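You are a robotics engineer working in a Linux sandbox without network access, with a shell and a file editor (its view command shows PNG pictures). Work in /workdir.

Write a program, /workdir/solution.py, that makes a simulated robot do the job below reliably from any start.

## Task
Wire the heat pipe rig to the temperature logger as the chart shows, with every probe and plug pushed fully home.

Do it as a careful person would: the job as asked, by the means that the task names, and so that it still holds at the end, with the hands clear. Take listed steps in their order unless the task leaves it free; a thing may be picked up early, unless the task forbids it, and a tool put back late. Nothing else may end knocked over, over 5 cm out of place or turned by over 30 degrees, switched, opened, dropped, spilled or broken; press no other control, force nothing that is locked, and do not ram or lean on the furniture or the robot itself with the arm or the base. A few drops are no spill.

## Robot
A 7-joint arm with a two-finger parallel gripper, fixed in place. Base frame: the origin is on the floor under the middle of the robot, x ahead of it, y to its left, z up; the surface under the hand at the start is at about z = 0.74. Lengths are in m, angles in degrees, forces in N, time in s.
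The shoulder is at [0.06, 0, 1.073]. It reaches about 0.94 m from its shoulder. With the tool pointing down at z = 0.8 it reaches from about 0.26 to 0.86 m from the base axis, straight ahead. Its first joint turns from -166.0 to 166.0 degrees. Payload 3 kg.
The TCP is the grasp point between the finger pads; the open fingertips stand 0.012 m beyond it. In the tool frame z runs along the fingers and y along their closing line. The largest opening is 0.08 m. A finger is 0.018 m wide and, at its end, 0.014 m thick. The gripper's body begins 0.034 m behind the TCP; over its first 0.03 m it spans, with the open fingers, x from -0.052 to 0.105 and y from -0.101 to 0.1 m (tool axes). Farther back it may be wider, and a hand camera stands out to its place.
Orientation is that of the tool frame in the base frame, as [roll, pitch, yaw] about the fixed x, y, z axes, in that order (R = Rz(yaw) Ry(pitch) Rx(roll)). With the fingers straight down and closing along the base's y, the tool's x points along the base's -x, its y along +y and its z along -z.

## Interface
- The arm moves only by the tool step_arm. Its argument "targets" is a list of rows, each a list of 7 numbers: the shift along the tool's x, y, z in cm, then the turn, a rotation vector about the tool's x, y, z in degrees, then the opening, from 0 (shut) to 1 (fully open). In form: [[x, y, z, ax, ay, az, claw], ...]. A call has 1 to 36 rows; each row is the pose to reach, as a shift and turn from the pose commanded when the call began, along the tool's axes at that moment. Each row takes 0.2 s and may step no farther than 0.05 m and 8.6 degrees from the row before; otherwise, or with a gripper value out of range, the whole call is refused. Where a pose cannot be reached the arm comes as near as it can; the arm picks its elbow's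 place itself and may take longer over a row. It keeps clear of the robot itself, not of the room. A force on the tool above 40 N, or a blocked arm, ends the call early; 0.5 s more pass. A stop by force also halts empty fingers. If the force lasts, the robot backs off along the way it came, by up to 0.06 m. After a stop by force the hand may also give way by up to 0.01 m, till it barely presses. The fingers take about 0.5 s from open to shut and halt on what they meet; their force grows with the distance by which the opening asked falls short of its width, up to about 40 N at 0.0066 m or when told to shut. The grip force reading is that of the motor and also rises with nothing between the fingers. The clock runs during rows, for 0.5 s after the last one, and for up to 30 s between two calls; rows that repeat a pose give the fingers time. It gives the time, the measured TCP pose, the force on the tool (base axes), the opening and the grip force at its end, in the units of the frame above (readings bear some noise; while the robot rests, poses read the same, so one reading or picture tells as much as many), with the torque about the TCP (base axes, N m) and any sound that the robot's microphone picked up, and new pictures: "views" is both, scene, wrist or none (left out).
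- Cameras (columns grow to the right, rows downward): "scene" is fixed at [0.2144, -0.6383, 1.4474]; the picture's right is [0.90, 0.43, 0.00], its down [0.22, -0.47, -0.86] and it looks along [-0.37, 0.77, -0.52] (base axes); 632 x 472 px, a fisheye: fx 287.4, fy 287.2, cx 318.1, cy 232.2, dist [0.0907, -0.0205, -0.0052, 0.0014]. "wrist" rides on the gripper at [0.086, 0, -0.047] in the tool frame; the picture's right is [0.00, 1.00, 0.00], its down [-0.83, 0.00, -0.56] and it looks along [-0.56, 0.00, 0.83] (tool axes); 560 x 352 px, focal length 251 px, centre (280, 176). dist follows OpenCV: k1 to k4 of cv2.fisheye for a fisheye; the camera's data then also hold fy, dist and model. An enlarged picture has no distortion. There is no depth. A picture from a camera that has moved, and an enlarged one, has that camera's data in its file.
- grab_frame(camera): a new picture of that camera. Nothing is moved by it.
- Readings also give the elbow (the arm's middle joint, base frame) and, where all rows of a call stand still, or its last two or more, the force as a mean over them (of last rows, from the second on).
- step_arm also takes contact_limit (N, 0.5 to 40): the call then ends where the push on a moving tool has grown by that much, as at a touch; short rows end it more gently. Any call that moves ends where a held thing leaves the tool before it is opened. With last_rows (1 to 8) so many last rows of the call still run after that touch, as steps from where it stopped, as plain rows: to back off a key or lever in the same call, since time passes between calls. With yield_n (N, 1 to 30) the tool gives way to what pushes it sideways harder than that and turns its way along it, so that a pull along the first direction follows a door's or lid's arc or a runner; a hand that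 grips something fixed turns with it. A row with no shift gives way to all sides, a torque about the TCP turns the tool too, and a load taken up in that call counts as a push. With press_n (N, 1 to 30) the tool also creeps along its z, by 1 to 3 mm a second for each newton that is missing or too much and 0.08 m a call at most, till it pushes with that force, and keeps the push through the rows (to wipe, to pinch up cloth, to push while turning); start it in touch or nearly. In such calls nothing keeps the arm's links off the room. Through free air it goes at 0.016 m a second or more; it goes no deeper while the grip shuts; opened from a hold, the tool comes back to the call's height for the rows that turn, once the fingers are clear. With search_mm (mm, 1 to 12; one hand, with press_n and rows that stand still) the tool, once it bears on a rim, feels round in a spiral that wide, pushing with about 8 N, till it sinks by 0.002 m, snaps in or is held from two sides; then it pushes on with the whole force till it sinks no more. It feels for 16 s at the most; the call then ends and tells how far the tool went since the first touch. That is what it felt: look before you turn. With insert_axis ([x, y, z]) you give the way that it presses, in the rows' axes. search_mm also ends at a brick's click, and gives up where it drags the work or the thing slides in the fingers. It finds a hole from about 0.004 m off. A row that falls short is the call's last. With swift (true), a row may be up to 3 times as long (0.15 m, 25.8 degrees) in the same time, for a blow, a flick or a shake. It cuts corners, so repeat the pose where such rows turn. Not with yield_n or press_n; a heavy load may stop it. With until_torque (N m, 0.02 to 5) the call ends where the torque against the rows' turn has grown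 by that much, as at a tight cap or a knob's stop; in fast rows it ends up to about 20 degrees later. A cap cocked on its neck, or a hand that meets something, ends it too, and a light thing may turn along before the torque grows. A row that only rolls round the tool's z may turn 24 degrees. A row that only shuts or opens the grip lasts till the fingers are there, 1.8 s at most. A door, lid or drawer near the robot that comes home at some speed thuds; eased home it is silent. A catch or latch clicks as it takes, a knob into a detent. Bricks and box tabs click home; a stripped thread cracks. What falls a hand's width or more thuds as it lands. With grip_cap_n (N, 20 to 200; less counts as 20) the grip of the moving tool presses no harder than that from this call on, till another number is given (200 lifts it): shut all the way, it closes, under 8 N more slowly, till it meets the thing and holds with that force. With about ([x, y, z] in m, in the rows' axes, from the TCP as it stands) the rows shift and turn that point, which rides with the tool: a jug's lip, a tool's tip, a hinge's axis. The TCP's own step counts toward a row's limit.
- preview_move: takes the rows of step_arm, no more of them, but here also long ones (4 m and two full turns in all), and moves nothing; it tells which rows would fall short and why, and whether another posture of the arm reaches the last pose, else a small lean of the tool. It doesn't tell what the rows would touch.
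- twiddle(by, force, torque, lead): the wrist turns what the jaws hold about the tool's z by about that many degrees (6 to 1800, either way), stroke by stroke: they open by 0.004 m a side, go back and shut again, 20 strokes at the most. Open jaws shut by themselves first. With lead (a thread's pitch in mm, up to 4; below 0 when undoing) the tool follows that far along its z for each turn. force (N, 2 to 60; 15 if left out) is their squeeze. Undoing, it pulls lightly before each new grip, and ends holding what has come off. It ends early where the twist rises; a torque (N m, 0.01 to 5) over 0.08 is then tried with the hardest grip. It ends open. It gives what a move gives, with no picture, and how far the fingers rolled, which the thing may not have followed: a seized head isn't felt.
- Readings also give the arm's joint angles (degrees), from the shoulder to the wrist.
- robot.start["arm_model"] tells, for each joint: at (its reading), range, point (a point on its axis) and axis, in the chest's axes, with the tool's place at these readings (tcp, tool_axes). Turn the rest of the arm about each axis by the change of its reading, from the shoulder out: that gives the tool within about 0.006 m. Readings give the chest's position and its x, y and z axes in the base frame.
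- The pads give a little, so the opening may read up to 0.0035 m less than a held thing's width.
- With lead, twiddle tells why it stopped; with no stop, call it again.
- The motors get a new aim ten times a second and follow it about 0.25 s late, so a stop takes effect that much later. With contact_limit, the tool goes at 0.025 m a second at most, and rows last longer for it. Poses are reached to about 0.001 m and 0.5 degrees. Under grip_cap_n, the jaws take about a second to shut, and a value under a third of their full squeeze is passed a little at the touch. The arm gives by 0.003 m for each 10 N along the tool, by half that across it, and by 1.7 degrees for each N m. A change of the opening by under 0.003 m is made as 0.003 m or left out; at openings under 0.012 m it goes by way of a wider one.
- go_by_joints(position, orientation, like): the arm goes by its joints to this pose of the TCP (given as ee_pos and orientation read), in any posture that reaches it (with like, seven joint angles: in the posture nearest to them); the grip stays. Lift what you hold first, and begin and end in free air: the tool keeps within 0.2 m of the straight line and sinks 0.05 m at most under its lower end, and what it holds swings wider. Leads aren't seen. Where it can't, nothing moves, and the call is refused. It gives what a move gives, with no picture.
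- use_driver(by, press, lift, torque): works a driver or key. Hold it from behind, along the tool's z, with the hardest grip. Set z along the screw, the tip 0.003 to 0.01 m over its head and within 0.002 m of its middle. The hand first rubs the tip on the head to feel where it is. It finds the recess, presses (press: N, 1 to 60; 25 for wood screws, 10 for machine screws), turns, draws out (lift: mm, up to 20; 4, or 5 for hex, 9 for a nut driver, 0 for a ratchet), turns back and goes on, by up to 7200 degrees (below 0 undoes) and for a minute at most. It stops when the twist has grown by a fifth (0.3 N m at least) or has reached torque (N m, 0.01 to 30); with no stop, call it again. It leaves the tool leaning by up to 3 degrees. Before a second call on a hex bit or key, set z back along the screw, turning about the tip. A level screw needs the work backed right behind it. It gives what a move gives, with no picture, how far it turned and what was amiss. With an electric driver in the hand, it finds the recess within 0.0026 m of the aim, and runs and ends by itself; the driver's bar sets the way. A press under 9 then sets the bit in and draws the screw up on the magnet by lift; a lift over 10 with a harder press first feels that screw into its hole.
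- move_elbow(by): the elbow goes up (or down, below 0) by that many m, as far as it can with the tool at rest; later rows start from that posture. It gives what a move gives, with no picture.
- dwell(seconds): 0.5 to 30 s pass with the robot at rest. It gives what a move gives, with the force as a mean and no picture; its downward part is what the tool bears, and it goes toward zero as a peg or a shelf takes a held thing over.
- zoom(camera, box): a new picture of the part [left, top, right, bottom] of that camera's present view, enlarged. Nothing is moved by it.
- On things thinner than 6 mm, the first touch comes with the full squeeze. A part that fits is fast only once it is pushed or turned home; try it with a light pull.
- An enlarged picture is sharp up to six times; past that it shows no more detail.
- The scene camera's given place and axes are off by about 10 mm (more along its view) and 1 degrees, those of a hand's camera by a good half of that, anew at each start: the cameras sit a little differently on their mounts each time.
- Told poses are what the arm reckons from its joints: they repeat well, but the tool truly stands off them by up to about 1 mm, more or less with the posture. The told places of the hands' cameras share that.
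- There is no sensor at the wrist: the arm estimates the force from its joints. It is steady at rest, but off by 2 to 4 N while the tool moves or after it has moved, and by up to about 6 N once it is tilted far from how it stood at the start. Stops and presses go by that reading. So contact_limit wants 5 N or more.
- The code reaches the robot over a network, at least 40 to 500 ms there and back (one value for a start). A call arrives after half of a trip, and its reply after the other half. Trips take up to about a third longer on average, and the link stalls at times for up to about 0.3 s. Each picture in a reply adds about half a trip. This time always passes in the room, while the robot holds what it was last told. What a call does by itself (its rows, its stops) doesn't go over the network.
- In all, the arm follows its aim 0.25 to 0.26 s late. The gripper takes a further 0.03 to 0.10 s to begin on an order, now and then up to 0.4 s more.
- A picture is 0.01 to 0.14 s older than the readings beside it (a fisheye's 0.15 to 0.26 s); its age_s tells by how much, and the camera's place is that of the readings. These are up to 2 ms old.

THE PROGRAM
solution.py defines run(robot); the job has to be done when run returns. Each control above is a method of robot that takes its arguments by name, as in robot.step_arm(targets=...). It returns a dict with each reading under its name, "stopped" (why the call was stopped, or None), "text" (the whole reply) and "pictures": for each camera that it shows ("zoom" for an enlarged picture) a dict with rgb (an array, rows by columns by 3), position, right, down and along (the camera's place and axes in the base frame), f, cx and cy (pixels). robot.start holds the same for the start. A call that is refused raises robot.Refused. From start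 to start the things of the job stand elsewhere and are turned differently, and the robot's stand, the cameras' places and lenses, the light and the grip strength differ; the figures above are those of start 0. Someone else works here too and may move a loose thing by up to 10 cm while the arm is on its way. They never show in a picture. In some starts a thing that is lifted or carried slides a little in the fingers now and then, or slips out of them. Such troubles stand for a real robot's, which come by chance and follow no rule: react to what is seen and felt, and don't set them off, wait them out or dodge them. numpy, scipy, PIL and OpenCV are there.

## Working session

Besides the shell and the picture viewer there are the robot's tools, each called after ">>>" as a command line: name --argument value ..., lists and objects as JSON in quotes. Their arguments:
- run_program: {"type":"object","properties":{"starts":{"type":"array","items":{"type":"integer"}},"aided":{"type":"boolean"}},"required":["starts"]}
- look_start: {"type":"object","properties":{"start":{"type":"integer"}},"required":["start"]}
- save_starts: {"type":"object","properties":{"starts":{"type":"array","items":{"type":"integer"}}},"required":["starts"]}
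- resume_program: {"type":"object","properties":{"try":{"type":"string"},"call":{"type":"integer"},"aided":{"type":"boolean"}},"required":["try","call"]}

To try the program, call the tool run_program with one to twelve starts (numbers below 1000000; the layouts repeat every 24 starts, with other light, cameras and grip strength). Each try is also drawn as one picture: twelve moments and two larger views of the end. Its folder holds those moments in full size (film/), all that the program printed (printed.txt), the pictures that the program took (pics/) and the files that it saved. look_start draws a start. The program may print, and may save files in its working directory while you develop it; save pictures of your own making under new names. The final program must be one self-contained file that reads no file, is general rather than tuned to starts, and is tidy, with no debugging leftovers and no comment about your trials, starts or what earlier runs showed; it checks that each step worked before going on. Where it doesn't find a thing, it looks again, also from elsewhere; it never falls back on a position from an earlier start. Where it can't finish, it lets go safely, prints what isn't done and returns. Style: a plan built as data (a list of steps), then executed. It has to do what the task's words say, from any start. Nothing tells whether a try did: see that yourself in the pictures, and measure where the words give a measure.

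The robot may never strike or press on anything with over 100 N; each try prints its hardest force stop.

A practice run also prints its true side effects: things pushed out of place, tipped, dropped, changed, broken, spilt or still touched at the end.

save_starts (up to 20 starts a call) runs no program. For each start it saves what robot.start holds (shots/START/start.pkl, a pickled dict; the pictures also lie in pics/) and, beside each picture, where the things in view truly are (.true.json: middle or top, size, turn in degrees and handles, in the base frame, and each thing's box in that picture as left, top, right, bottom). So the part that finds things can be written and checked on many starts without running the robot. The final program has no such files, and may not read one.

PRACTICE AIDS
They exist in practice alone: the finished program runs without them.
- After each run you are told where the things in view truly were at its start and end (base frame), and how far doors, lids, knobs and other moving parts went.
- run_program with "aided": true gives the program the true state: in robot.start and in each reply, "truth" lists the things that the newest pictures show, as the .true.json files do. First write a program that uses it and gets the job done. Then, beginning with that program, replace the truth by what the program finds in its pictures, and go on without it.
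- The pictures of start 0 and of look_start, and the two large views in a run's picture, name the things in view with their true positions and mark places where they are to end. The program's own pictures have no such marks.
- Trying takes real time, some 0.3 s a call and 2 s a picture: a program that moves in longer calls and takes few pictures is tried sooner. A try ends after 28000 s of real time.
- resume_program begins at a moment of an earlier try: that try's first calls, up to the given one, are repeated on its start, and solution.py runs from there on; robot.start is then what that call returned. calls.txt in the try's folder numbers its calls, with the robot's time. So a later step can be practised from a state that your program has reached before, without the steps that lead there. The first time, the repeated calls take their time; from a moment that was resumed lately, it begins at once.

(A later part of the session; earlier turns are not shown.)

>>> run_program --starts '[0,1,2,3,5,9,10,11,12,13,14,15]' --aided true

```text
start 0: the program ran to its end; ended at 77 s after 47 calls; force stops 0; side effects: none; picture: runs/009_start0/film.png
truly, at the start (base frame, m): heater lead middle [0.521, 0.337, 0.743]; red plug middle [0.364, 0.544, 0.748], turned 37.0 degrees; red plug middle [0.679, 0.131, 0.748], turned -143.0 degrees; thermocouple lead middle [0.65, 0.215, 0.743]; steel probe middle [0.475, 0.41, 0.748], turned 43.0 degrees; yellow plug middle [0.824, 0.019, 0.748], turned -138.0 degrees; thermocouple lead middle [0.486, 0.282, 0.743]; steel probe middle [0.327, 0.49, 0.748], turned 37.0 degrees; yellow plug middle [0.645, 0.074, 0.748], turned -143.0 degrees; thermocouple lead middle [0.546, 0.12, 0.743]; steel probe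 middle [0.34, 0.283, 0.748], turned 52.0 degrees; yellow plug middle [0.751, -0.043, 0.748], turned -128.0 degrees; thermocouple lead middle [0.48, 0.064, 0.743]; steel probe middle [0.287, 0.241, 0.748], turned 48.0 degrees; yellow plug middle [0.673, -0.113, 0.748], turned -132.0 degrees
truly, at the end (base frame, m): heater lead middle [0.521, 0.337, 0.743]; red plug middle [0.679, 0.131, 0.748], turned -143.0 degrees; thermocouple lead middle [0.65, 0.215, 0.743]; steel probe middle [0.475, 0.41, 0.748], turned 43.0 degrees; yellow plug middle [0.824, 0.019, 0.748], turned -138.0 degrees; thermocouple lead middle [0.486, 0.282, 0.743]; yellow plug middle [0.645, 0.074, 0.748], turned -143.0 degrees; thermocouple lead middle [0.546, 0.12, 0.743]; steel probe middle [0.34, 0.283, 0.748], turned 52.0 degrees; yellow plug middle [0.751, -0.043, 0.748], turned -128.0 degrees; thermocouple lead middle [0.48, 0.064, 0.743]; steel probe middle [0.287, 0.241, 0.748], turned 48.0 degrees; yellow plug middle [0.673, -0.113, 0.748], turned -132.0 degrees; thermocouple wire spool middle [1.138, 0.205, 0.76], turned -30.0 degrees; thermocouple wire spool middle [1.188, 0.127, 0.76], turned -75.0 degrees

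start 1: the program ran to its end; ended at 68 s after 45 calls; force stops 0; side effects: none; picture: runs/009_start1/film.png
truly, at the start (base frame, m): heater lead middle [0.569, 0.28, 0.743]; red plug middle [0.395, 0.473, 0.748], turned 42.0 degrees; red plug middle [0.743, 0.087, 0.748], turned -138.0 degrees; thermocouple lead middle [0.661, 0.108, 0.743]; steel probe middle [0.467, 0.284, 0.748], turned 48.0 degrees; yellow plug middle [0.854, -0.069, 0.748], turned -132.0 degrees; thermocouple lead middle [0.57, 0.149, 0.743]; steel probe middle [0.402, 0.349, 0.748], turned 40.0 degrees; yellow plug middle [0.739, -0.052, 0.748], turned -140.0 degrees; thermocouple lead middle [0.564, 0.076, 0.743]; steel probe middle [0.397, 0.278, 0.748], turned 40.0 degrees; yellow plug middle [0.739, -0.118, 0.748], turned -137.0 degrees; thermocouple lead middle [0.474, 0.136, 0.743]; steel probe middle [0.311, 0.341, 0.748], turned 39.0 degrees; yellow plug middle [0.637, -0.069, 0.748], turned -141.0 degrees
truly, at the end (base frame, m): heater lead middle [0.569, 0.28, 0.743]; red plug middle [0.743, 0.087, 0.748], turned -138.0 degrees; thermocouple lead middle [0.661, 0.108, 0.743]; steel probe middle [0.467, 0.284, 0.748], turned 48.0 degrees; yellow plug middle [0.854, -0.069, 0.748], turned -132.0 degrees; thermocouple lead middle [0.57, 0.149, 0.743]; steel probe middle [0.402, 0.349, 0.748], turned 40.0 degrees; yellow plug middle [0.739, -0.052, 0.748], turned -140.0 degrees; thermocouple lead middle [0.564, 0.076, 0.743]; steel probe middle [0.397, 0.278, 0.748], turned 40.0 degrees; yellow plug middle [0.739, -0.118, 0.748], turned -137.0 degrees; thermocouple lead middle [0.474, 0.136, 0.743]; steel probe middle [0.311, 0.341, 0.748], turned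 39.0 degrees; yellow plug middle [0.637, -0.069, 0.748], turned -141.0 degrees; thermocouple wire spool middle [1.209, 0.135, 0.76], turned -30.0 degrees

start 2: the program ran to its end; ended at 57 s after 46 calls; force stops 0; side effects: none; picture: runs/009_start2/film.png
truly, at the start (base frame, m): heater lead middle [0.683, 0.245, 0.743]; red plug middle [0.509, 0.438, 0.748], turned 42.0 degrees; red plug middle [0.856, 0.051, 0.748], turned -138.0 degrees; thermocouple lead middle [0.66, 0.171, 0.743]; steel probe middle [0.459, 0.339, 0.748], turned 54.0 degrees; yellow plug middle [0.85, -0.009, 0.748], turned -134.0 degrees; thermocouple lead middle [0.601, 0.264, 0.743]; steel probe middle [0.403, 0.435, 0.748], turned 48.0 degrees; yellow plug middle [0.79, 0.084, 0.748], turned -148.0 degrees; thermocouple lead middle [0.612, 0.113, 0.743]; steel probe middle [0.422, 0.293, 0.748], turned 48.0 degrees; yellow plug middle [0.801, -0.068, 0.748], turned -134.0 degrees; thermocouple lead middle [0.501, 0.206, 0.743]; steel probe middle [0.347, 0.417, 0.748], turned 36.0 degrees; yellow plug middle [0.656, -0.006, 0.748], turned -144.0 degrees
truly, at the end (base frame, m): heater lead middle [0.683, 0.245, 0.743]; red plug middle [0.509, 0.438, 0.748], turned 42.0 degrees; red plug middle [0.856, 0.051, 0.748], turned -138.0 degrees; thermocouple lead middle [0.66, 0.171, 0.743]; steel probe middle [0.459, 0.339, 0.748], turned 54.0 degrees; yellow plug middle [0.85, -0.009, 0.748], turned -134.0 degrees; thermocouple lead middle [0.601, 0.264, 0.743]; steel probe middle [0.403, 0.435, 0.748], turned 48.0 degrees; yellow plug middle [0.79, 0.084, 0.748], turned -148.0 degrees; thermocouple lead middle [0.612, 0.113, 0.743]; steel probe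 middle [0.422, 0.293, 0.748], turned 48.0 degrees; yellow plug middle [0.801, -0.068, 0.748], turned -134.0 degrees; thermocouple lead middle [0.501, 0.206, 0.743]; steel probe middle [0.347, 0.417, 0.748], turned 36.0 degrees; yellow plug middle [0.656, -0.006, 0.748], turned -144.0 degrees

start 3: the program ran to its end; ended at 61 s after 45 calls; force stops 0; side effects: none; picture: runs/009_start3/film.png
truly, at the start (base frame, m): heater lead middle [0.666, 0.197, 0.743]; red plug middle [0.456, 0.351, 0.748], turned 59.0 degrees; red plug middle [0.874, 0.042, 0.748], turned -126.0 degrees; thermocouple lead middle [0.555, 0.243, 0.744]; steel probe middle [0.341, 0.391, 0.748], turned 55.0 degrees; yellow plug middle [0.76, 0.083, 0.748], turned -131.0 degrees; thermocouple lead middle [0.491, 0.212, 0.744]; steel probe middle [0.276, 0.363, 0.748], turned 55.0 degrees; yellow plug middle [0.705, 0.062, 0.748], turned -128.0 degrees; thermocouple lead middle [0.539, 0.234, 0.743]; steel probe middle [0.401, 0.455, 0.748], turned 33.0 degrees; yellow plug middle [0.677, 0.012, 0.748], turned -142.0 degrees; thermocouple lead middle [0.524, 0.084, 0.743]; steel probe middle [0.332, 0.263, 0.748], turned 47.0 degrees; yellow plug middle [0.715, -0.095, 0.748], turned -133.0 degrees
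truly, at the end (base frame, m): heater lead middle [0.666, 0.197, 0.743]; red plug middle [0.456, 0.351, 0.748], turned 59.0 degrees; red plug middle [0.874, 0.042, 0.748], turned -126.0 degrees; thermocouple lead middle [0.555, 0.243, 0.744]; steel probe middle [0.341, 0.391, 0.748], turned 55.0 degrees; yellow plug middle [0.76, 0.083, 0.748], turned -131.0 degrees; thermocouple lead middle [0.491, 0.212, 0.744]; steel probe middle [0.276, 0.363, 0.748], turned 55.0 degrees; yellow plug middle [0.705, 0.062, 0.748], turned -128.0 degrees; thermocouple lead middle [0.539, 0.234, 0.743]; steel probe middle [0.401, 0.455, 0.748], turned 33.0 degrees; yellow plug middle [0.677, 0.012, 0.748], turned -142.0 degrees; thermocouple lead middle [0.524, 0.084, 0.743]; steel probe middle [0.332, 0.263, 0.748], turned 47.0 degrees; yellow plug middle [0.715, -0.095, 0.748], turned -133.0 degrees; thermocouple wire spool middle [1.245, 0.17, 0.76], turned -30.0 degrees

start 5: the program ran to its end; ended at 62 s after 47 calls; force stops 0; side effects: none; picture: runs/009_start5/film.png
truly, at the start (base frame, m): heater lead middle [0.671, 0.339, 0.743]; red plug middle [0.491, 0.526, 0.748], turned 44.0 degrees; red plug middle [0.851, 0.152, 0.748], turned -136.0 degrees; thermocouple lead middle [0.571, 0.342, 0.743]; steel probe middle [0.391, 0.532, 0.748], turned 44.0 degrees; yellow plug middle [0.752, 0.152, 0.748], turned -136.0 degrees; thermocouple lead middle [0.51, 0.302, 0.744]; steel probe middle [0.315, 0.464, 0.748], turned 66.0 degrees; yellow plug middle [0.639, 0.081, 0.748], turned -156.0 degrees; thermocouple lead middle [0.557, 0.245, 0.743]; steel probe middle [0.348, 0.403, 0.748], turned 51.0 degrees; yellow plug middle [0.756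, 0.075, 0.748], turned -130.0 degrees; thermocouple lead middle [0.492, 0.207, 0.743]; steel probe middle [0.307, 0.394, 0.748], turned 45.0 degrees; yellow plug middle [0.678, 0.023, 0.748], turned -130.0 degrees
truly, at the end (base frame, m): heater lead middle [0.671, 0.339, 0.743]; red plug middle [0.491, 0.526, 0.748], turned 44.0 degrees; red plug middle [0.851, 0.152, 0.748], turned -136.0 degrees; thermocouple lead middle [0.571, 0.342, 0.743]; yellow plug middle [0.752, 0.152, 0.748], turned -136.0 degrees; thermocouple lead middle [0.51, 0.302, 0.744]; yellow plug middle [0.639, 0.081, 0.748], turned -156.0 degrees; thermocouple lead middle [0.557, 0.245, 0.743]; steel probe middle [0.348, 0.403, 0.748], turned 51.0 degrees; yellow plug middle [0.756, 0.075, 0.748], turned -130.0 degrees; thermocouple lead middle [0.492, 0.207, 0.743]; steel probe middle [0.307, 0.394, 0.748], turned 45.0 degrees; yellow plug middle [0.678, 0.023, 0.748], turned -130.0 degrees; thermocouple wire spool middle [1.209, 0.276, 0.76], turned -30.0 degrees; wiring chart middle [0.823, 0.565, 0.918], turned -35.0 degrees; thermocouple wire spool middle [1.259, 0.198, 0.76], turned -75.0 degrees

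start 9: the program ran to its end; ended at 72 s after 45 calls; force stops 0; side effects: none; picture: runs/009_start9/film.png
truly, at the start (base frame, m): heater lead middle [0.703, -0.172, 0.743]; red plug middle [0.72, 0.085, 0.748], turned -14.0 degrees; red plug middle [0.688, -0.43, 0.748], turned 171.0 degrees; thermocouple lead middle [0.718, -0.239, 0.743]; steel probe middle [0.734, 0.022, 0.748], turned -7.0 degrees; yellow plug middle [0.704, -0.501, 0.748], turned 170.0 degrees; thermocouple lead middle [0.676, -0.098, 0.744]; steel probe middle [0.623, 0.159, 0.748], turned 12.0 degrees; yellow plug middle [0.744, -0.35, 0.748], turned -160.0 degrees; thermocouple lead middle [0.546, -0.162, 0.743]; steel probe middle [0.542, 0.1, 0.748], turned 1.0 degrees; yellow plug middle [0.55, -0.424, 0.748], turned -179.0 degrees; thermocouple lead middle [0.469, -0.211, 0.743]; steel probe middle [0.475, 0.05, 0.748], turned -1.0 degrees; yellow plug middle [0.464, -0.473, 0.748], turned 179.0 degrees
truly, at the end (base frame, m): heater lead middle [0.703, -0.172, 0.743]; red plug middle [0.72, 0.085, 0.748], turned -14.0 degrees; red plug middle [0.688, -0.43, 0.748], turned 171.0 degrees; thermocouple lead middle [0.718, -0.239, 0.743]; steel probe middle [0.734, 0.022, 0.748], turned -7.0 degrees; yellow plug middle [0.704, -0.501, 0.748], turned 170.0 degrees; thermocouple lead middle [0.676, -0.098, 0.744]; steel probe middle [0.623, 0.159, 0.748], turned 12.0 degrees; yellow plug middle [0.744, -0.35, 0.748], turned -160.0 degrees; thermocouple lead middle [0.546, -0.162, 0.743]; steel probe middle [0.542, 0.1, 0.748], turned 1.0 degrees; yellow plug middle [0.55, -0.424, 0.748], turned -179.0 degrees; thermocouple lead middle [0.469, -0.211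, 0.743]; steel probe middle [0.475, 0.05, 0.748], turned -1.0 degrees; yellow plug middle [0.464, -0.473, 0.748], turned 179.0 degrees; thermocouple wire spool middle [1.05, -0.61, 0.76], turned -75.0 degrees

start 10: the program ran to its end; ended at 70 s after 47 calls; force stops 0; side effects: none; picture: runs/009_start10/film.png
truly, at the start (base frame, m): heater lead middle [0.545, 0.418, 0.743]; red plug middle [0.364, 0.604, 0.748], turned 44.0 degrees; red plug middle [0.726, 0.232, 0.748], turned -136.0 degrees; thermocouple lead middle [0.479, 0.302, 0.743]; steel probe middle [0.267, 0.45, 0.748], turned 50.0 degrees; yellow plug middle [0.694, 0.156, 0.748], turned -130.0 degrees; thermocouple lead middle [0.43, 0.224, 0.743]; steel probe middle [0.24, 0.405, 0.748], turned 47.0 degrees; yellow plug middle [0.624, 0.047, 0.748], turned -132.0 degrees; thermocouple lead middle [0.546, 0.21, 0.744]; steel probe middle [0.395, 0.419, 0.748], turned 43.0 degrees; yellow plug middle [0.724, 0.03, 0.748], turned -136.0 degrees; thermocouple lead middle [0.477, 0.159, 0.743]; steel probe middle [0.284, 0.336, 0.748], turned 48.0 degrees; yellow plug middle [0.672, -0.017, 0.748], turned -132.0 degrees
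truly, at the end (base frame, m): heater lead middle [0.545, 0.418, 0.743]; red plug middle [0.364, 0.604, 0.748], turned 44.0 degrees; red plug middle [0.726, 0.232, 0.748], turned -136.0 degrees; thermocouple lead middle [0.479, 0.302, 0.743]; steel probe middle [0.267, 0.45, 0.748], turned 50.0 degrees; yellow plug middle [0.694, 0.156, 0.748], turned -130.0 degrees; thermocouple lead middle [0.43, 0.224, 0.743]; steel probe middle [0.24, 0.405, 0.748], turned 47.0 degrees; yellow plug middle [0.624, 0.047, 0.748], turned -132.0 degrees; thermocouple lead middle [0.546, 0.21, 0.744]; steel probe middle [0.395, 0.419, 0.748], turned 43.0 degrees; yellow plug middle [0.724, 0.03, 0.748], turned -136.0 degrees; thermocouple lead middle [0.477, 0.159, 0.743]; steel probe middle [0.284, 0.336, 0.748], turned 48.0 degrees; yellow plug middle [0.672, -0.017, 0.748], turned -132.0 degrees

start 11: the program ran to its end; ended at 82 s after 51 calls; force stops 0; side effects: none; picture: runs/009_start11/film.png
truly, at the start (base frame, m): heater lead middle [0.287, 0.605, 0.743]; red plug middle [0.029, 0.637, 0.748], turned 83.0 degrees; red plug middle [0.544, 0.574, 0.748], turned -97.0 degrees; thermocouple lead middle [0.382, 0.637, 0.743]; steel probe middle [0.12, 0.636, 0.748], turned 90.0 degrees; yellow plug middle [0.644, 0.639, 0.748], turned -90.0 degrees; thermocouple lead middle [0.232, 0.505, 0.743]; steel probe middle [-0.029, 0.522, 0.748], turned 86.0 degrees; yellow plug middle [0.494, 0.489, 0.748], turned -94.0 degrees; thermocouple lead middle [0.287, 0.44, 0.743]; steel probe middle [0.025, 0.445, 0.748], turned 89.0 degrees; yellow plug middle [0.548, 0.434, 0.748], turned -91.0 degrees; thermocouple lead middle [0.197, 0.367,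 0.743]; steel probe middle [-0.065, 0.369, 0.748], turned 89.0 degrees; yellow plug middle [0.459, 0.364, 0.748], turned -91.0 degrees
truly, at the end (base frame, m): heater lead middle [0.287, 0.605, 0.743]; red plug middle [0.029, 0.637, 0.748], turned 83.0 degrees; red plug middle [0.544, 0.574, 0.748], turned -97.0 degrees; thermocouple lead middle [0.382, 0.637, 0.743]; steel probe middle [0.12, 0.636, 0.748], turned 90.0 degrees; yellow plug middle [0.644, 0.639, 0.748], turned -90.0 degrees; thermocouple lead middle [0.232, 0.505, 0.743]; steel probe middle [-0.029, 0.522, 0.748], turned 86.0 degrees; yellow plug middle [0.494, 0.489, 0.748], turned -94.0 degrees; thermocouple lead middle [0.287, 0.44, 0.743]; steel probe middle [0.025, 0.445, 0.748], turned 89.0 degrees; thermocouple lead middle [0.197, 0.367, 0.743]; steel probe middle [-0.065, 0.369, 0.748], turned 89.0 degrees; yellow plug middle [0.459, 0.364, 0.748], turned -91.0 degrees; thermocouple wire spool middle [0.71, 0.95, 0.76], turned 15.0 degrees; thermocouple wire spool middle [0.8, 0.93, 0.76], turned -30.0 degrees

start 12: the program crashed; ended at 51 s after 38 calls; force stops 0; side effects: none; picture: runs/009_start12/film.png
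truly, at the start (base frame, m): heater lead middle [0.62, -0.204, 0.744]; red plug middle [0.597, 0.054, 0.748], turned 1.0 degrees; red plug middle [0.633, -0.462, 0.748], turned -177.0 degrees; thermocouple lead middle [0.59, -0.16, 0.743]; steel probe middle [0.647, 0.096, 0.748], turned -8.0 degrees; yellow plug middle [0.533, -0.415, 0.748], turned 169.0 degrees; thermocouple lead middle [0.583, -0.355, 0.744]; steel probe middle [0.557, -0.097, 0.748], turned -1.0 degrees; yellow plug middle [0.596, -0.615, 0.748], turned -177.0 degrees; thermocouple lead middle [0.5, -0.265, 0.743]; steel probe middle [0.532, -0.005, 0.748], turned -7.0 degrees; yellow plug middle [0.467, -0.525, 0.748], turned 173.0 degrees; thermocouple lead middle [0.393, -0.295, 0.743]; steel probe middle [0.4, -0.033, 0.748], turned -2.0 degrees; yellow plug middle [0.385, -0.557, 0.748], turned 178.0 degrees
truly, at the end (base frame, m): heater lead middle [0.62, -0.204, 0.744]; red plug middle [0.597, 0.054, 0.748], turned 1.0 degrees; red plug middle [0.633, -0.462, 0.748], turned -177.0 degrees; thermocouple lead middle [0.59, -0.16, 0.743]; steel probe middle [0.647, 0.096, 0.748], turned -8.0 degrees; yellow plug middle [0.533, -0.415, 0.748], turned 169.0 degrees; thermocouple lead middle [0.583, -0.355, 0.744]; steel probe middle [0.557, -0.097, 0.748], turned -1.0 degrees; yellow plug middle [0.596, -0.615, 0.748], turned -177.0 degrees; thermocouple lead middle [0.5, -0.265, 0.743]; steel probe middle [0.532, -0.005, 0.748], turned -7.0 degrees; yellow plug middle [0.467, -0.525, 0.748], turned 173.0 degrees; thermocouple lead middle [0.393, -0.295, 0.743]; steel probe middle [0.4, -0.033, 0.748], turned -2.0 degrees; yellow plug middle [0.385, -0.557, 0.748], turned 178.0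 degrees; wiring chart middle [0.88, -0.183, 0.918], turned -87.0 degrees
Traceback (most recent call last):
  File "solution.py", line 511, in run
    _run(_REC)
    ~~~~^^^^^^
  File "solution.py", line 488, in run
    arm.travel(goal, 0.9)
    ~~~~~~~~~~^^^^^^^^^^^
  File "solution.py", line 284, in travel
    raise Trouble("the arm was held up on its way")
<run_path>.Trouble: the arm was held up on its way

start 13: the program ran to its end; ended at 65 s after 45 calls; force stops 0; side effects: none; picture: runs/009_start13/film.png
truly, at the start (base frame, m): heater lead middle [0.665, 0.218, 0.744]; red plug middle [0.47, 0.386, 0.748], turned 48.0 degrees; red plug middle [0.873, 0.064, 0.748], turned -127.0 degrees; thermocouple lead middle [0.61, 0.283, 0.743]; steel probe middle [0.453, 0.492, 0.748], turned 38.0 degrees; yellow plug middle [0.777, 0.088, 0.748], turned -126.0 degrees; thermocouple lead middle [0.703, 0.149, 0.745]; steel probe middle [0.566, 0.37, 0.748], turned 28.0 degrees; yellow plug middle [0.849, -0.068, 0.748], turned -147.0 degrees; thermocouple lead middle [0.599, 0.102, 0.744]; steel probe middle [0.417, 0.289, 0.748], turned 43.0 degrees; yellow plug middle [0.775, -0.091, 0.748], turned -137.0 degrees; thermocouple lead middle [0.546, 0.16, 0.743]; steel probe middle [0.392, 0.36, 0.748], turned 53.0 degrees; yellow plug middle [0.699, -0.046, 0.748], turned -141.0 degrees
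truly, at the end (base frame, m): heater lead middle [0.665, 0.218, 0.744]; red plug middle [0.47, 0.386, 0.748], turned 48.0 degrees; red plug middle [0.873, 0.064, 0.748], turned -127.0 degrees; thermocouple lead middle [0.61, 0.283, 0.743]; yellow plug middle [0.777, 0.088, 0.748], turned -126.0 degrees; thermocouple lead middle [0.703, 0.149, 0.745]; steel probe middle [0.566, 0.37, 0.748], turned 28.0 degrees; yellow plug middle [0.849, -0.068, 0.748], turned -147.0 degrees; thermocouple lead middle [0.599, 0.102, 0.744]; steel probe middle [0.417, 0.289, 0.748], turned 43.0 degrees; yellow plug middle [0.775, -0.091, 0.748], turned -137.0 degrees; thermocouple lead middle [0.546, 0.16, 0.743]; steel probe middle [0.392, 0.36, 0.748], turned 53.0 degrees; yellow plug middle [0.699, -0.046, 0.748], turned -141.0 degrees

start 14: the program ran to its end; ended at 55 s after 45 calls; force stops 0; side effects: none; picture: runs/009_start14/film.png
truly, at the start (base frame, m): heater lead middle [0.575, 0.299, 0.743]; red plug middle [0.777, 0.139, 0.748], turned -130.0 degrees; thermocouple lead middle [0.578, 0.319, 0.744]; yellow plug middle [0.734, 0.112, 0.75], turned -138.0 degrees; thermocouple lead middle [0.653, 0.164, 0.743]; steel probe middle [0.443, 0.321, 0.748], turned 53.0 degrees; yellow plug middle [0.864, 0.008, 0.748], turned -127.0 degrees; thermocouple lead middle [0.53, 0.152, 0.743]; steel probe middle [0.339, 0.331, 0.748], turned 47.0 degrees; yellow plug middle [0.721, -0.027, 0.748], turned -133.0 degrees; thermocouple lead middle [0.502, 0.123, 0.743]; steel probe middle [0.313, 0.304, 0.748], turned 46.0 degrees; yellow plug middle [0.691, -0.059, 0.748], turned -134.0 degrees
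truly, at the end (base frame, m): heater lead middle [0.575, 0.299, 0.743]; red plug middle [0.777, 0.139, 0.748], turned -130.0 degrees; thermocouple lead middle [0.578, 0.319, 0.744]; yellow plug middle [0.734, 0.112, 0.75], turned -138.0 degrees; thermocouple lead middle [0.653, 0.164, 0.743]; steel probe middle [0.443, 0.321, 0.748], turned 53.0 degrees; yellow plug middle [0.864, 0.008, 0.748], turned -127.0 degrees; thermocouple lead middle [0.53, 0.152, 0.743]; steel probe middle [0.339, 0.331, 0.748], turned 47.0 degrees; yellow plug middle [0.721, -0.027, 0.748], turned -133.0 degrees; thermocouple lead middle [0.502, 0.123, 0.743]; steel probe middle [0.313, 0.304, 0.748], turned 46.0 degrees; yellow plug middle [0.691, -0.059, 0.748], turned -134.0 degrees; thermocouple wire spool middle [1.209, 0.205, 0.76], turned -30.0 degrees; thermocouple wire spool middle [1.259, 0.127, 0.76], turned -75.0 degrees

start 15: the program ran to its end; ended at 76 s after 45 calls; force stops 0; side effects: none; picture: runs/009_start15/film.png
truly, at the start (base frame, m): heater lead middle [0.542, 0.218, 0.743]; red plug middle [0.385, 0.425, 0.748], turned 36.0 degrees; red plug middle [0.695, 0.009, 0.748], turned -151.0 degrees; thermocouple lead middle [0.658, 0.226, 0.743]; steel probe middle [0.476, 0.415, 0.748], turned 44.0 degrees; yellow plug middle [0.841, 0.039, 0.748], turned -136.0 degrees; thermocouple lead middle [0.453, 0.283, 0.743]; steel probe middle [0.282, 0.48, 0.748], turned 41.0 degrees; yellow plug middle [0.624, 0.084, 0.748], turned -139.0 degrees; thermocouple lead middle [0.384, 0.192, 0.744]; steel probe middle [0.197, 0.375, 0.748], turned 47.0 degrees; yellow plug middle [0.592, 0.04, 0.748], turned -113.0 degrees; thermocouple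 lead middle [0.488, 0.129, 0.743]; steel probe middle [0.351, 0.35, 0.748], turned 19.0 degrees; yellow plug middle [0.665, -0.062, 0.748], turned -131.0 degrees
truly, at the end (base frame, m): heater lead middle [0.542, 0.218, 0.743]; red plug middle [0.385, 0.425, 0.748], turned 36.0 degrees; red plug middle [0.695, 0.009, 0.748], turned -151.0 degrees; thermocouple lead middle [0.658, 0.226, 0.743]; steel probe middle [0.476, 0.415, 0.748], turned 44.0 degrees; yellow plug middle [0.841, 0.039, 0.748], turned -136.0 degrees; thermocouple lead middle [0.453, 0.283, 0.743]; steel probe middle [0.282, 0.48, 0.748], turned 41.0 degrees; yellow plug middle [0.624, 0.084, 0.748], turned -139.0 degrees; thermocouple lead middle [0.384, 0.192, 0.744]; steel probe middle [0.197, 0.375, 0.748], turned 47.0 degrees; yellow plug middle [0.592, 0.04, 0.748], turned -113.0 degrees; thermocouple lead middle [0.488, 0.129, 0.743]; steel probe middle [0.351, 0.35, 0.748], turned 19.0 degrees; yellow plug middle [0.665, -0.062, 0.748], turned -131.0 degrees; thermocouple wire spool middle [1.138, 0.206, 0.76], turned -30.0 degrees
```

```bash
cd /workdir; df -h . | tail -1; du -sh runs
```

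```text
/dev/vda        252G  1.9G   80G   3% /
469M	runs
```

```bash
cd /workdir; ls; ls runs; cat src/a_base.py
```

```text
devlib.py
exp1.py
exp2.py
exp3.py
exp4.py
exp5.py
exp6.py
mont.py
pics
rect.py
rm.py
runs
shots
solution.py
src
start0
t1.py
t2.py
t3.py
tri.py
v
003_start6
004_start6
005_start6
006_start6
007_start6
008_start0
008_start11
008_start9
009_start0
009_start1
009_start10
009_start11
009_start12
009_start13
009_start14
009_start15
009_start2
009_start3
009_start5
009_start9
"""Wires the heat pipe rig to the temperature logger as the chart shows.

Lengths are in metres and angles in degrees. A pose of the hand is (x, y, z, heading, tilt):
the hand camera faces the heading, and the fingers lean toward it by the tilt.
"""
import itertools
from dataclasses import dataclass, field, replace

import cv2
import numpy as np
from scipy.optimize import least_squares, linear_sum_assignment
from scipy.spatial.transform import Rotation

UP = np.array([0.0, 0.0, 1.0])
NOMINAL_TABLE = 0.74

# The hand.
SHOULDER = np.array([0.06, 0.0, 1.073])
CAMERA_IN_TOOL = np.array([0.086, 0.0, -0.047])
CAMERA_LEAN = 34.0
FINGERS_FROM_ROW = 262          # the fingers show below this row of the wrist picture
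FULL_OPENING = 0.08

# The rig and the logger.
SOCKET_HEIGHT = 0.042
LABEL_HEIGHT = 0.064            # of the logger's coloured labels
LOGGER_PITCH = 0.05
RIG_PITCH = 0.055
PIN_SPACING = 0.011


class Trouble(Exception):
    """A step did not work as it should."""


def direction(heading):
    a = np.radians(heading)
    return np.stack([np.cos(a), np.sin(a), np.zeros_like(a)], -1)


def bearing(vector):
    return float(np.degrees(np.arctan2(vector[1], vector[0])))


def wrap(angle):
    return (angle + 180.0) % 360.0 - 180.0


def ramp(value, low, high):
    return np.clip((value - low) / (high - low), 0.0, 1.0)


def grid(*axes):
    """All combinations of the given values, one to a row."""
    return np.stack(np.meshgrid(*axes, indexing="ij"), -1).reshape(-1, len(axes))


def span(half, step):
    count = int(round(half / step))
    return np.arange(-count, count + 1) * step


def blur(image, sigma):
    return cv2.GaussianBlur(image, (0, 0), sigma)


def sample(image, pixels, outside=0.0):
    """The image's values at an array of (column, row) places."""
    flat = np.asarray(pixels, np.float32).reshape(-1, 2)
    padded = np.pad(flat, ((0, -len(flat) % 1024), (0, 0))).reshape(-1, 1024, 2)
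    values = cv2.remap(image, padded, None, cv2.INTER_LINEAR, borderValue=(outside,) * 4)
    values = values.reshape((-1,) + image.shape[2:])[:len(flat)]
    return values.reshape(pixels.shape[:-1] + image.shape[2:])


def tool_axes(heading, tilt):
    turn = Rotation.from_euler("ZY", [heading, -tilt], degrees=True)
    return turn.as_matrix() @ np.diag([-1.0, 1.0, -1.0])


def pose(position, heading, tilt):
    return np.array([*position, heading, tilt], float)


def camera_pose(target, heading, lean, distance):
    """The pose whose camera looks at the target from that far, leaning so much from plumb."""
    tilt = lean - CAMERA_LEAN
    sight = direction(heading) * np.sin(np.radians(lean)) - UP * np.cos(np.radians(lean))
    return pose(target - distance * sight - tool_axes(heading, tilt) @ CAMERA_IN_TOOL, heading, tilt)


def spare_reach(goal):
    """How much farther the arm could stretch at this pose."""
    along = tool_axes(*goal[3:])[:, 2]
    flange = goal[:3] - 0.21 * along - SHOULDER
    axial = flange @ along
    return 0.719 - np.hypot(axial, np.linalg.norm(flange - axial * along) - 0.088)


# ---------------------------------------------------------------- pictures

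class View:
    """A white-balanced picture and its pinhole camera."""

    def __init__(self, rgb, position, axes, focal, centre):
        self.rgb, self.position, self.axes = rgb, position, axes
        self.focal, self.centre = focal, np.asarray(centre, float)

    def remounted(self, mount):
        """The view with its camera shifted and turned, along and about its own axes."""
        return View(self.rgb, self.position + self.axes @ mount[:3],
                    self.axes @ Rotation.from_rotvec(mount[3:]).as_matrix(), self.focal, self.centre)

    def project(self, points):
        local = (points - self.position) @ self.axes
        return local[..., :2] / np.maximum(local[..., 2:], 1e-4) * self.focal + self.centre

    def on_level(self, pixels, height):
        """Where the rays through these pixels meet the level plane at that height."""
        flat = (np.asarray(pixels, float) - self.centre) / self.focal
        rays = flat @ self.axes[:, :2].T + self.axes[:, 2]
        return self.position + rays * (height - self.position[2]) / np.minimum(rays[..., 2:], -1e-3)

    def shows(self, points, margin=1):
        pixels = self.project(points)
        return np.all((pixels >= margin) & (pixels < np.array(self.rgb.shape[1::-1]) - margin - 1), -1)

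    def scale_at(self, point):
        """Pixels to the metre at that point."""
        return self.focal / ((point - self.position) @ self.axes[:, 2])


def grey(rgb):
    return rgb.mean(-1)


def yellowness(rgb):
    r, g, b = np.moveaxis(rgb, -1, 0)
    return ramp((g - b) / (g + 8), 0.2, 0.55) * ramp(g / (r + 4), 0.5, 0.65) * ramp(r, 25, 45)


def redness(rgb):
    r, g, b = np.moveaxis(rgb, -1, 0)
    return ramp((r - np.maximum(g, b)) / (r + 8), 0.3, 0.6) * ramp(r, 25, 45)


def white_balance(pixels):
    """The gains that make the commonest pale colour among these pixels grey."""
    pixels = pixels.reshape(-1, 3).astype(np.float32)
    pale = pixels[(pixels.min(1) > 0.55 * pixels.max(1)) & (pixels.min(1) > 30) & (pixels.max(1) < 250)]
    if len(pale) < 100:
        return np.ones(3, np.float32)
    return 1 / np.median(pale / pale.mean(1, keepdims=True), 0)


def blobs(mask, least=1):
    """The centres of a mask's patches, the largest first."""
    _, _, stats, centres = cv2.connectedComponentsWithStats(mask.astype(np.uint8))
    areas = stats[1:, cv2.CC_STAT_AREA]
    order = np.argsort(-areas)
    return centres[1:][order[areas[order] >= least]]


class Camera:
    """The hand camera, with what is known of its mount and its colour cast."""

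    def __init__(self, robot):
        self.robot = robot
        self.mount = np.zeros(6)
        self.gains = None
        self.whole = None

    def view(self, picture):
        gains = white_balance(picture["rgb"]) if self.gains is None else self.gains
        axes = np.stack([picture["right"], picture["down"], picture["along"]], 1)
        centre = (picture["cx"] - 0.5, picture["cy"] - 0.5)
        told = View(picture["rgb"].astype(np.float32) * gains, np.array(picture["position"], float),
                    Rotation.from_matrix(axes).as_matrix(), picture["f"], centre)
        return told.remounted(self.mount)

    def look(self):
        return self.view(self.robot.grab_frame(camera="wrist")["pictures"]["wrist"])

    def zoom(self, box):
        box = [int(round(edge)) for edge in box]
        return self.view(self.robot.zoom(camera="wrist", box=box)["pictures"]["zoom"])

    def look_at(self, arm, points):
        """The most enlarged picture that holds all these points."""
        lens = self.robot.start["pictures"]["wrist"]
        size = np.array(lens["rgb"].shape[1::-1], float)
        local = ((points - arm.position) @ arm.axes - CAMERA_IN_TOOL) @ camera_axes_in_tool()
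        local = (local - self.mount[:3]) @ Rotation.from_rotvec(self.mount[3:]).as_matrix()
        pixels = local[:, :2] / np.maximum(local[:, 2:], 1e-3) * lens["f"] + [lens["cx"], lens["cy"]]
        low, high = pixels.min(0), pixels.max(0)
        extent = size * np.clip(np.max((high - low) / size), 1 / 6, 1)
        corner = np.clip((low + high - extent) / 2, 0, size - extent)
        return self.zoom([*corner, *(corner + extent)])


def camera_axes_in_tool():
    s, c = np.sin(np.radians(CAMERA_LEAN)), np.cos(np.radians(CAMERA_LEAN))
    return np.array([[0, 1, 0], [-c, 0, -s], [-s, 0, c]]).T


# ---------------------------------------------------------------- the arm

class Arm:
    """Moves the hand through poses, keeping track of what it was last told."""

    def __init__(self, robot):
        self.robot = robot
        self.reading = robot.start
        self.opening = min(FULL_OPENING, robot.start["grip_width"])
        self.take_reading_as_aim()

    @property
    def position(self):
        return np.array(self.reading["ee_pos"], float)

    @property
    def axes(self):
        return Rotation.from_euler("xyz", self.reading["orientation"], degrees=True).as_matrix()

    @property
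    def width(self):
        return self.reading["grip_width"]

    def take_reading_as_aim(self):
        self.aim_position, self.aim_axes = self.position, self.axes
        heading = bearing(self.aim_axes[:, 1]) - 90
        tilt = np.degrees(np.arctan2(self.aim_axes[:, 2] @ direction(heading), -self.aim_axes[2, 2]))
        self.aim = pose(self.position, heading, tilt)

    @staticmethod
    def unwound(goal):
        """The pose with its heading written the way round that the wrist can turn."""
        middle = bearing(goal[:2] - SHOULDER[:2]) + 45
        return pose(goal[:3], middle + wrap(goal[3] - middle), goal[4])

    def go(self, *goals, speed=0.22, opening=None, **options):
        """Goes through the poses on straight lines. Tells whether it got there unstopped."""
        if opening is not None:
            self.opening = opening
        path, last = [], self.unwound(self.aim)
        for goal in map(self.unwound, goals):
            rows = max(np.linalg.norm(goal[:3] - last[:3]) / (0.2 * speed), np.linalg.norm(goal[3:] - last[3:]) / 8)
            path += list(np.linspace(last, goal, int(rows) + 2)[1:])
            last = goal
        path.append(last)
        while path:
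            turns = np.abs(np.array(path)[:36, 3] - path[0][3])
            count = len(turns) if turns.max() < 150 else int(np.argmax(turns >= 150))
            if not self.send(path[:count], options):
                return False
            path = path[count:]
        return True

    def send(self, path, options):
        rows = []
        for step in path:
            shift = (step[:3] - self.aim_position) @ self.aim_axes * 100
            turn = Rotation.from_matrix(self.aim_axes.T @ tool_axes(*step[3:])).as_rotvec(degrees=True)
            rows.append([*shift.tolist(), *turn.tolist(), self.opening / FULL_OPENING])
        self.reading = self.robot.step_arm(targets=rows, views="none", **options)
        if self.reading["stopped"] or np.linalg.norm(self.position - path[-1][:3]) > 0.015:
            self.take_reading_as_aim()
            return False
        self.aim, self.aim_position, self.aim_axes = path[-1], path[-1][:3], tool_axes(*path[-1][3:])
        return True

    def shifted(self, shift):
        return pose(self.aim[:3] + shift, *self.aim[3:])

    def at_height(self, z):
        return self.shifted(UP * (z - self.aim[2]))

    def travel(self, goal, clear_height, **options):
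        """Rises to the height, crosses over and comes down on the goal."""
        goals = [pose([*goal[:2], max(goal[2], clear_height)], *goal[3:]), goal]
        if self.aim[2] < clear_height:
            goals.insert(0, self.at_height(clear_height))
        if not self.go(*goals, **options):
            raise Trouble("the arm was held up on its way")
```

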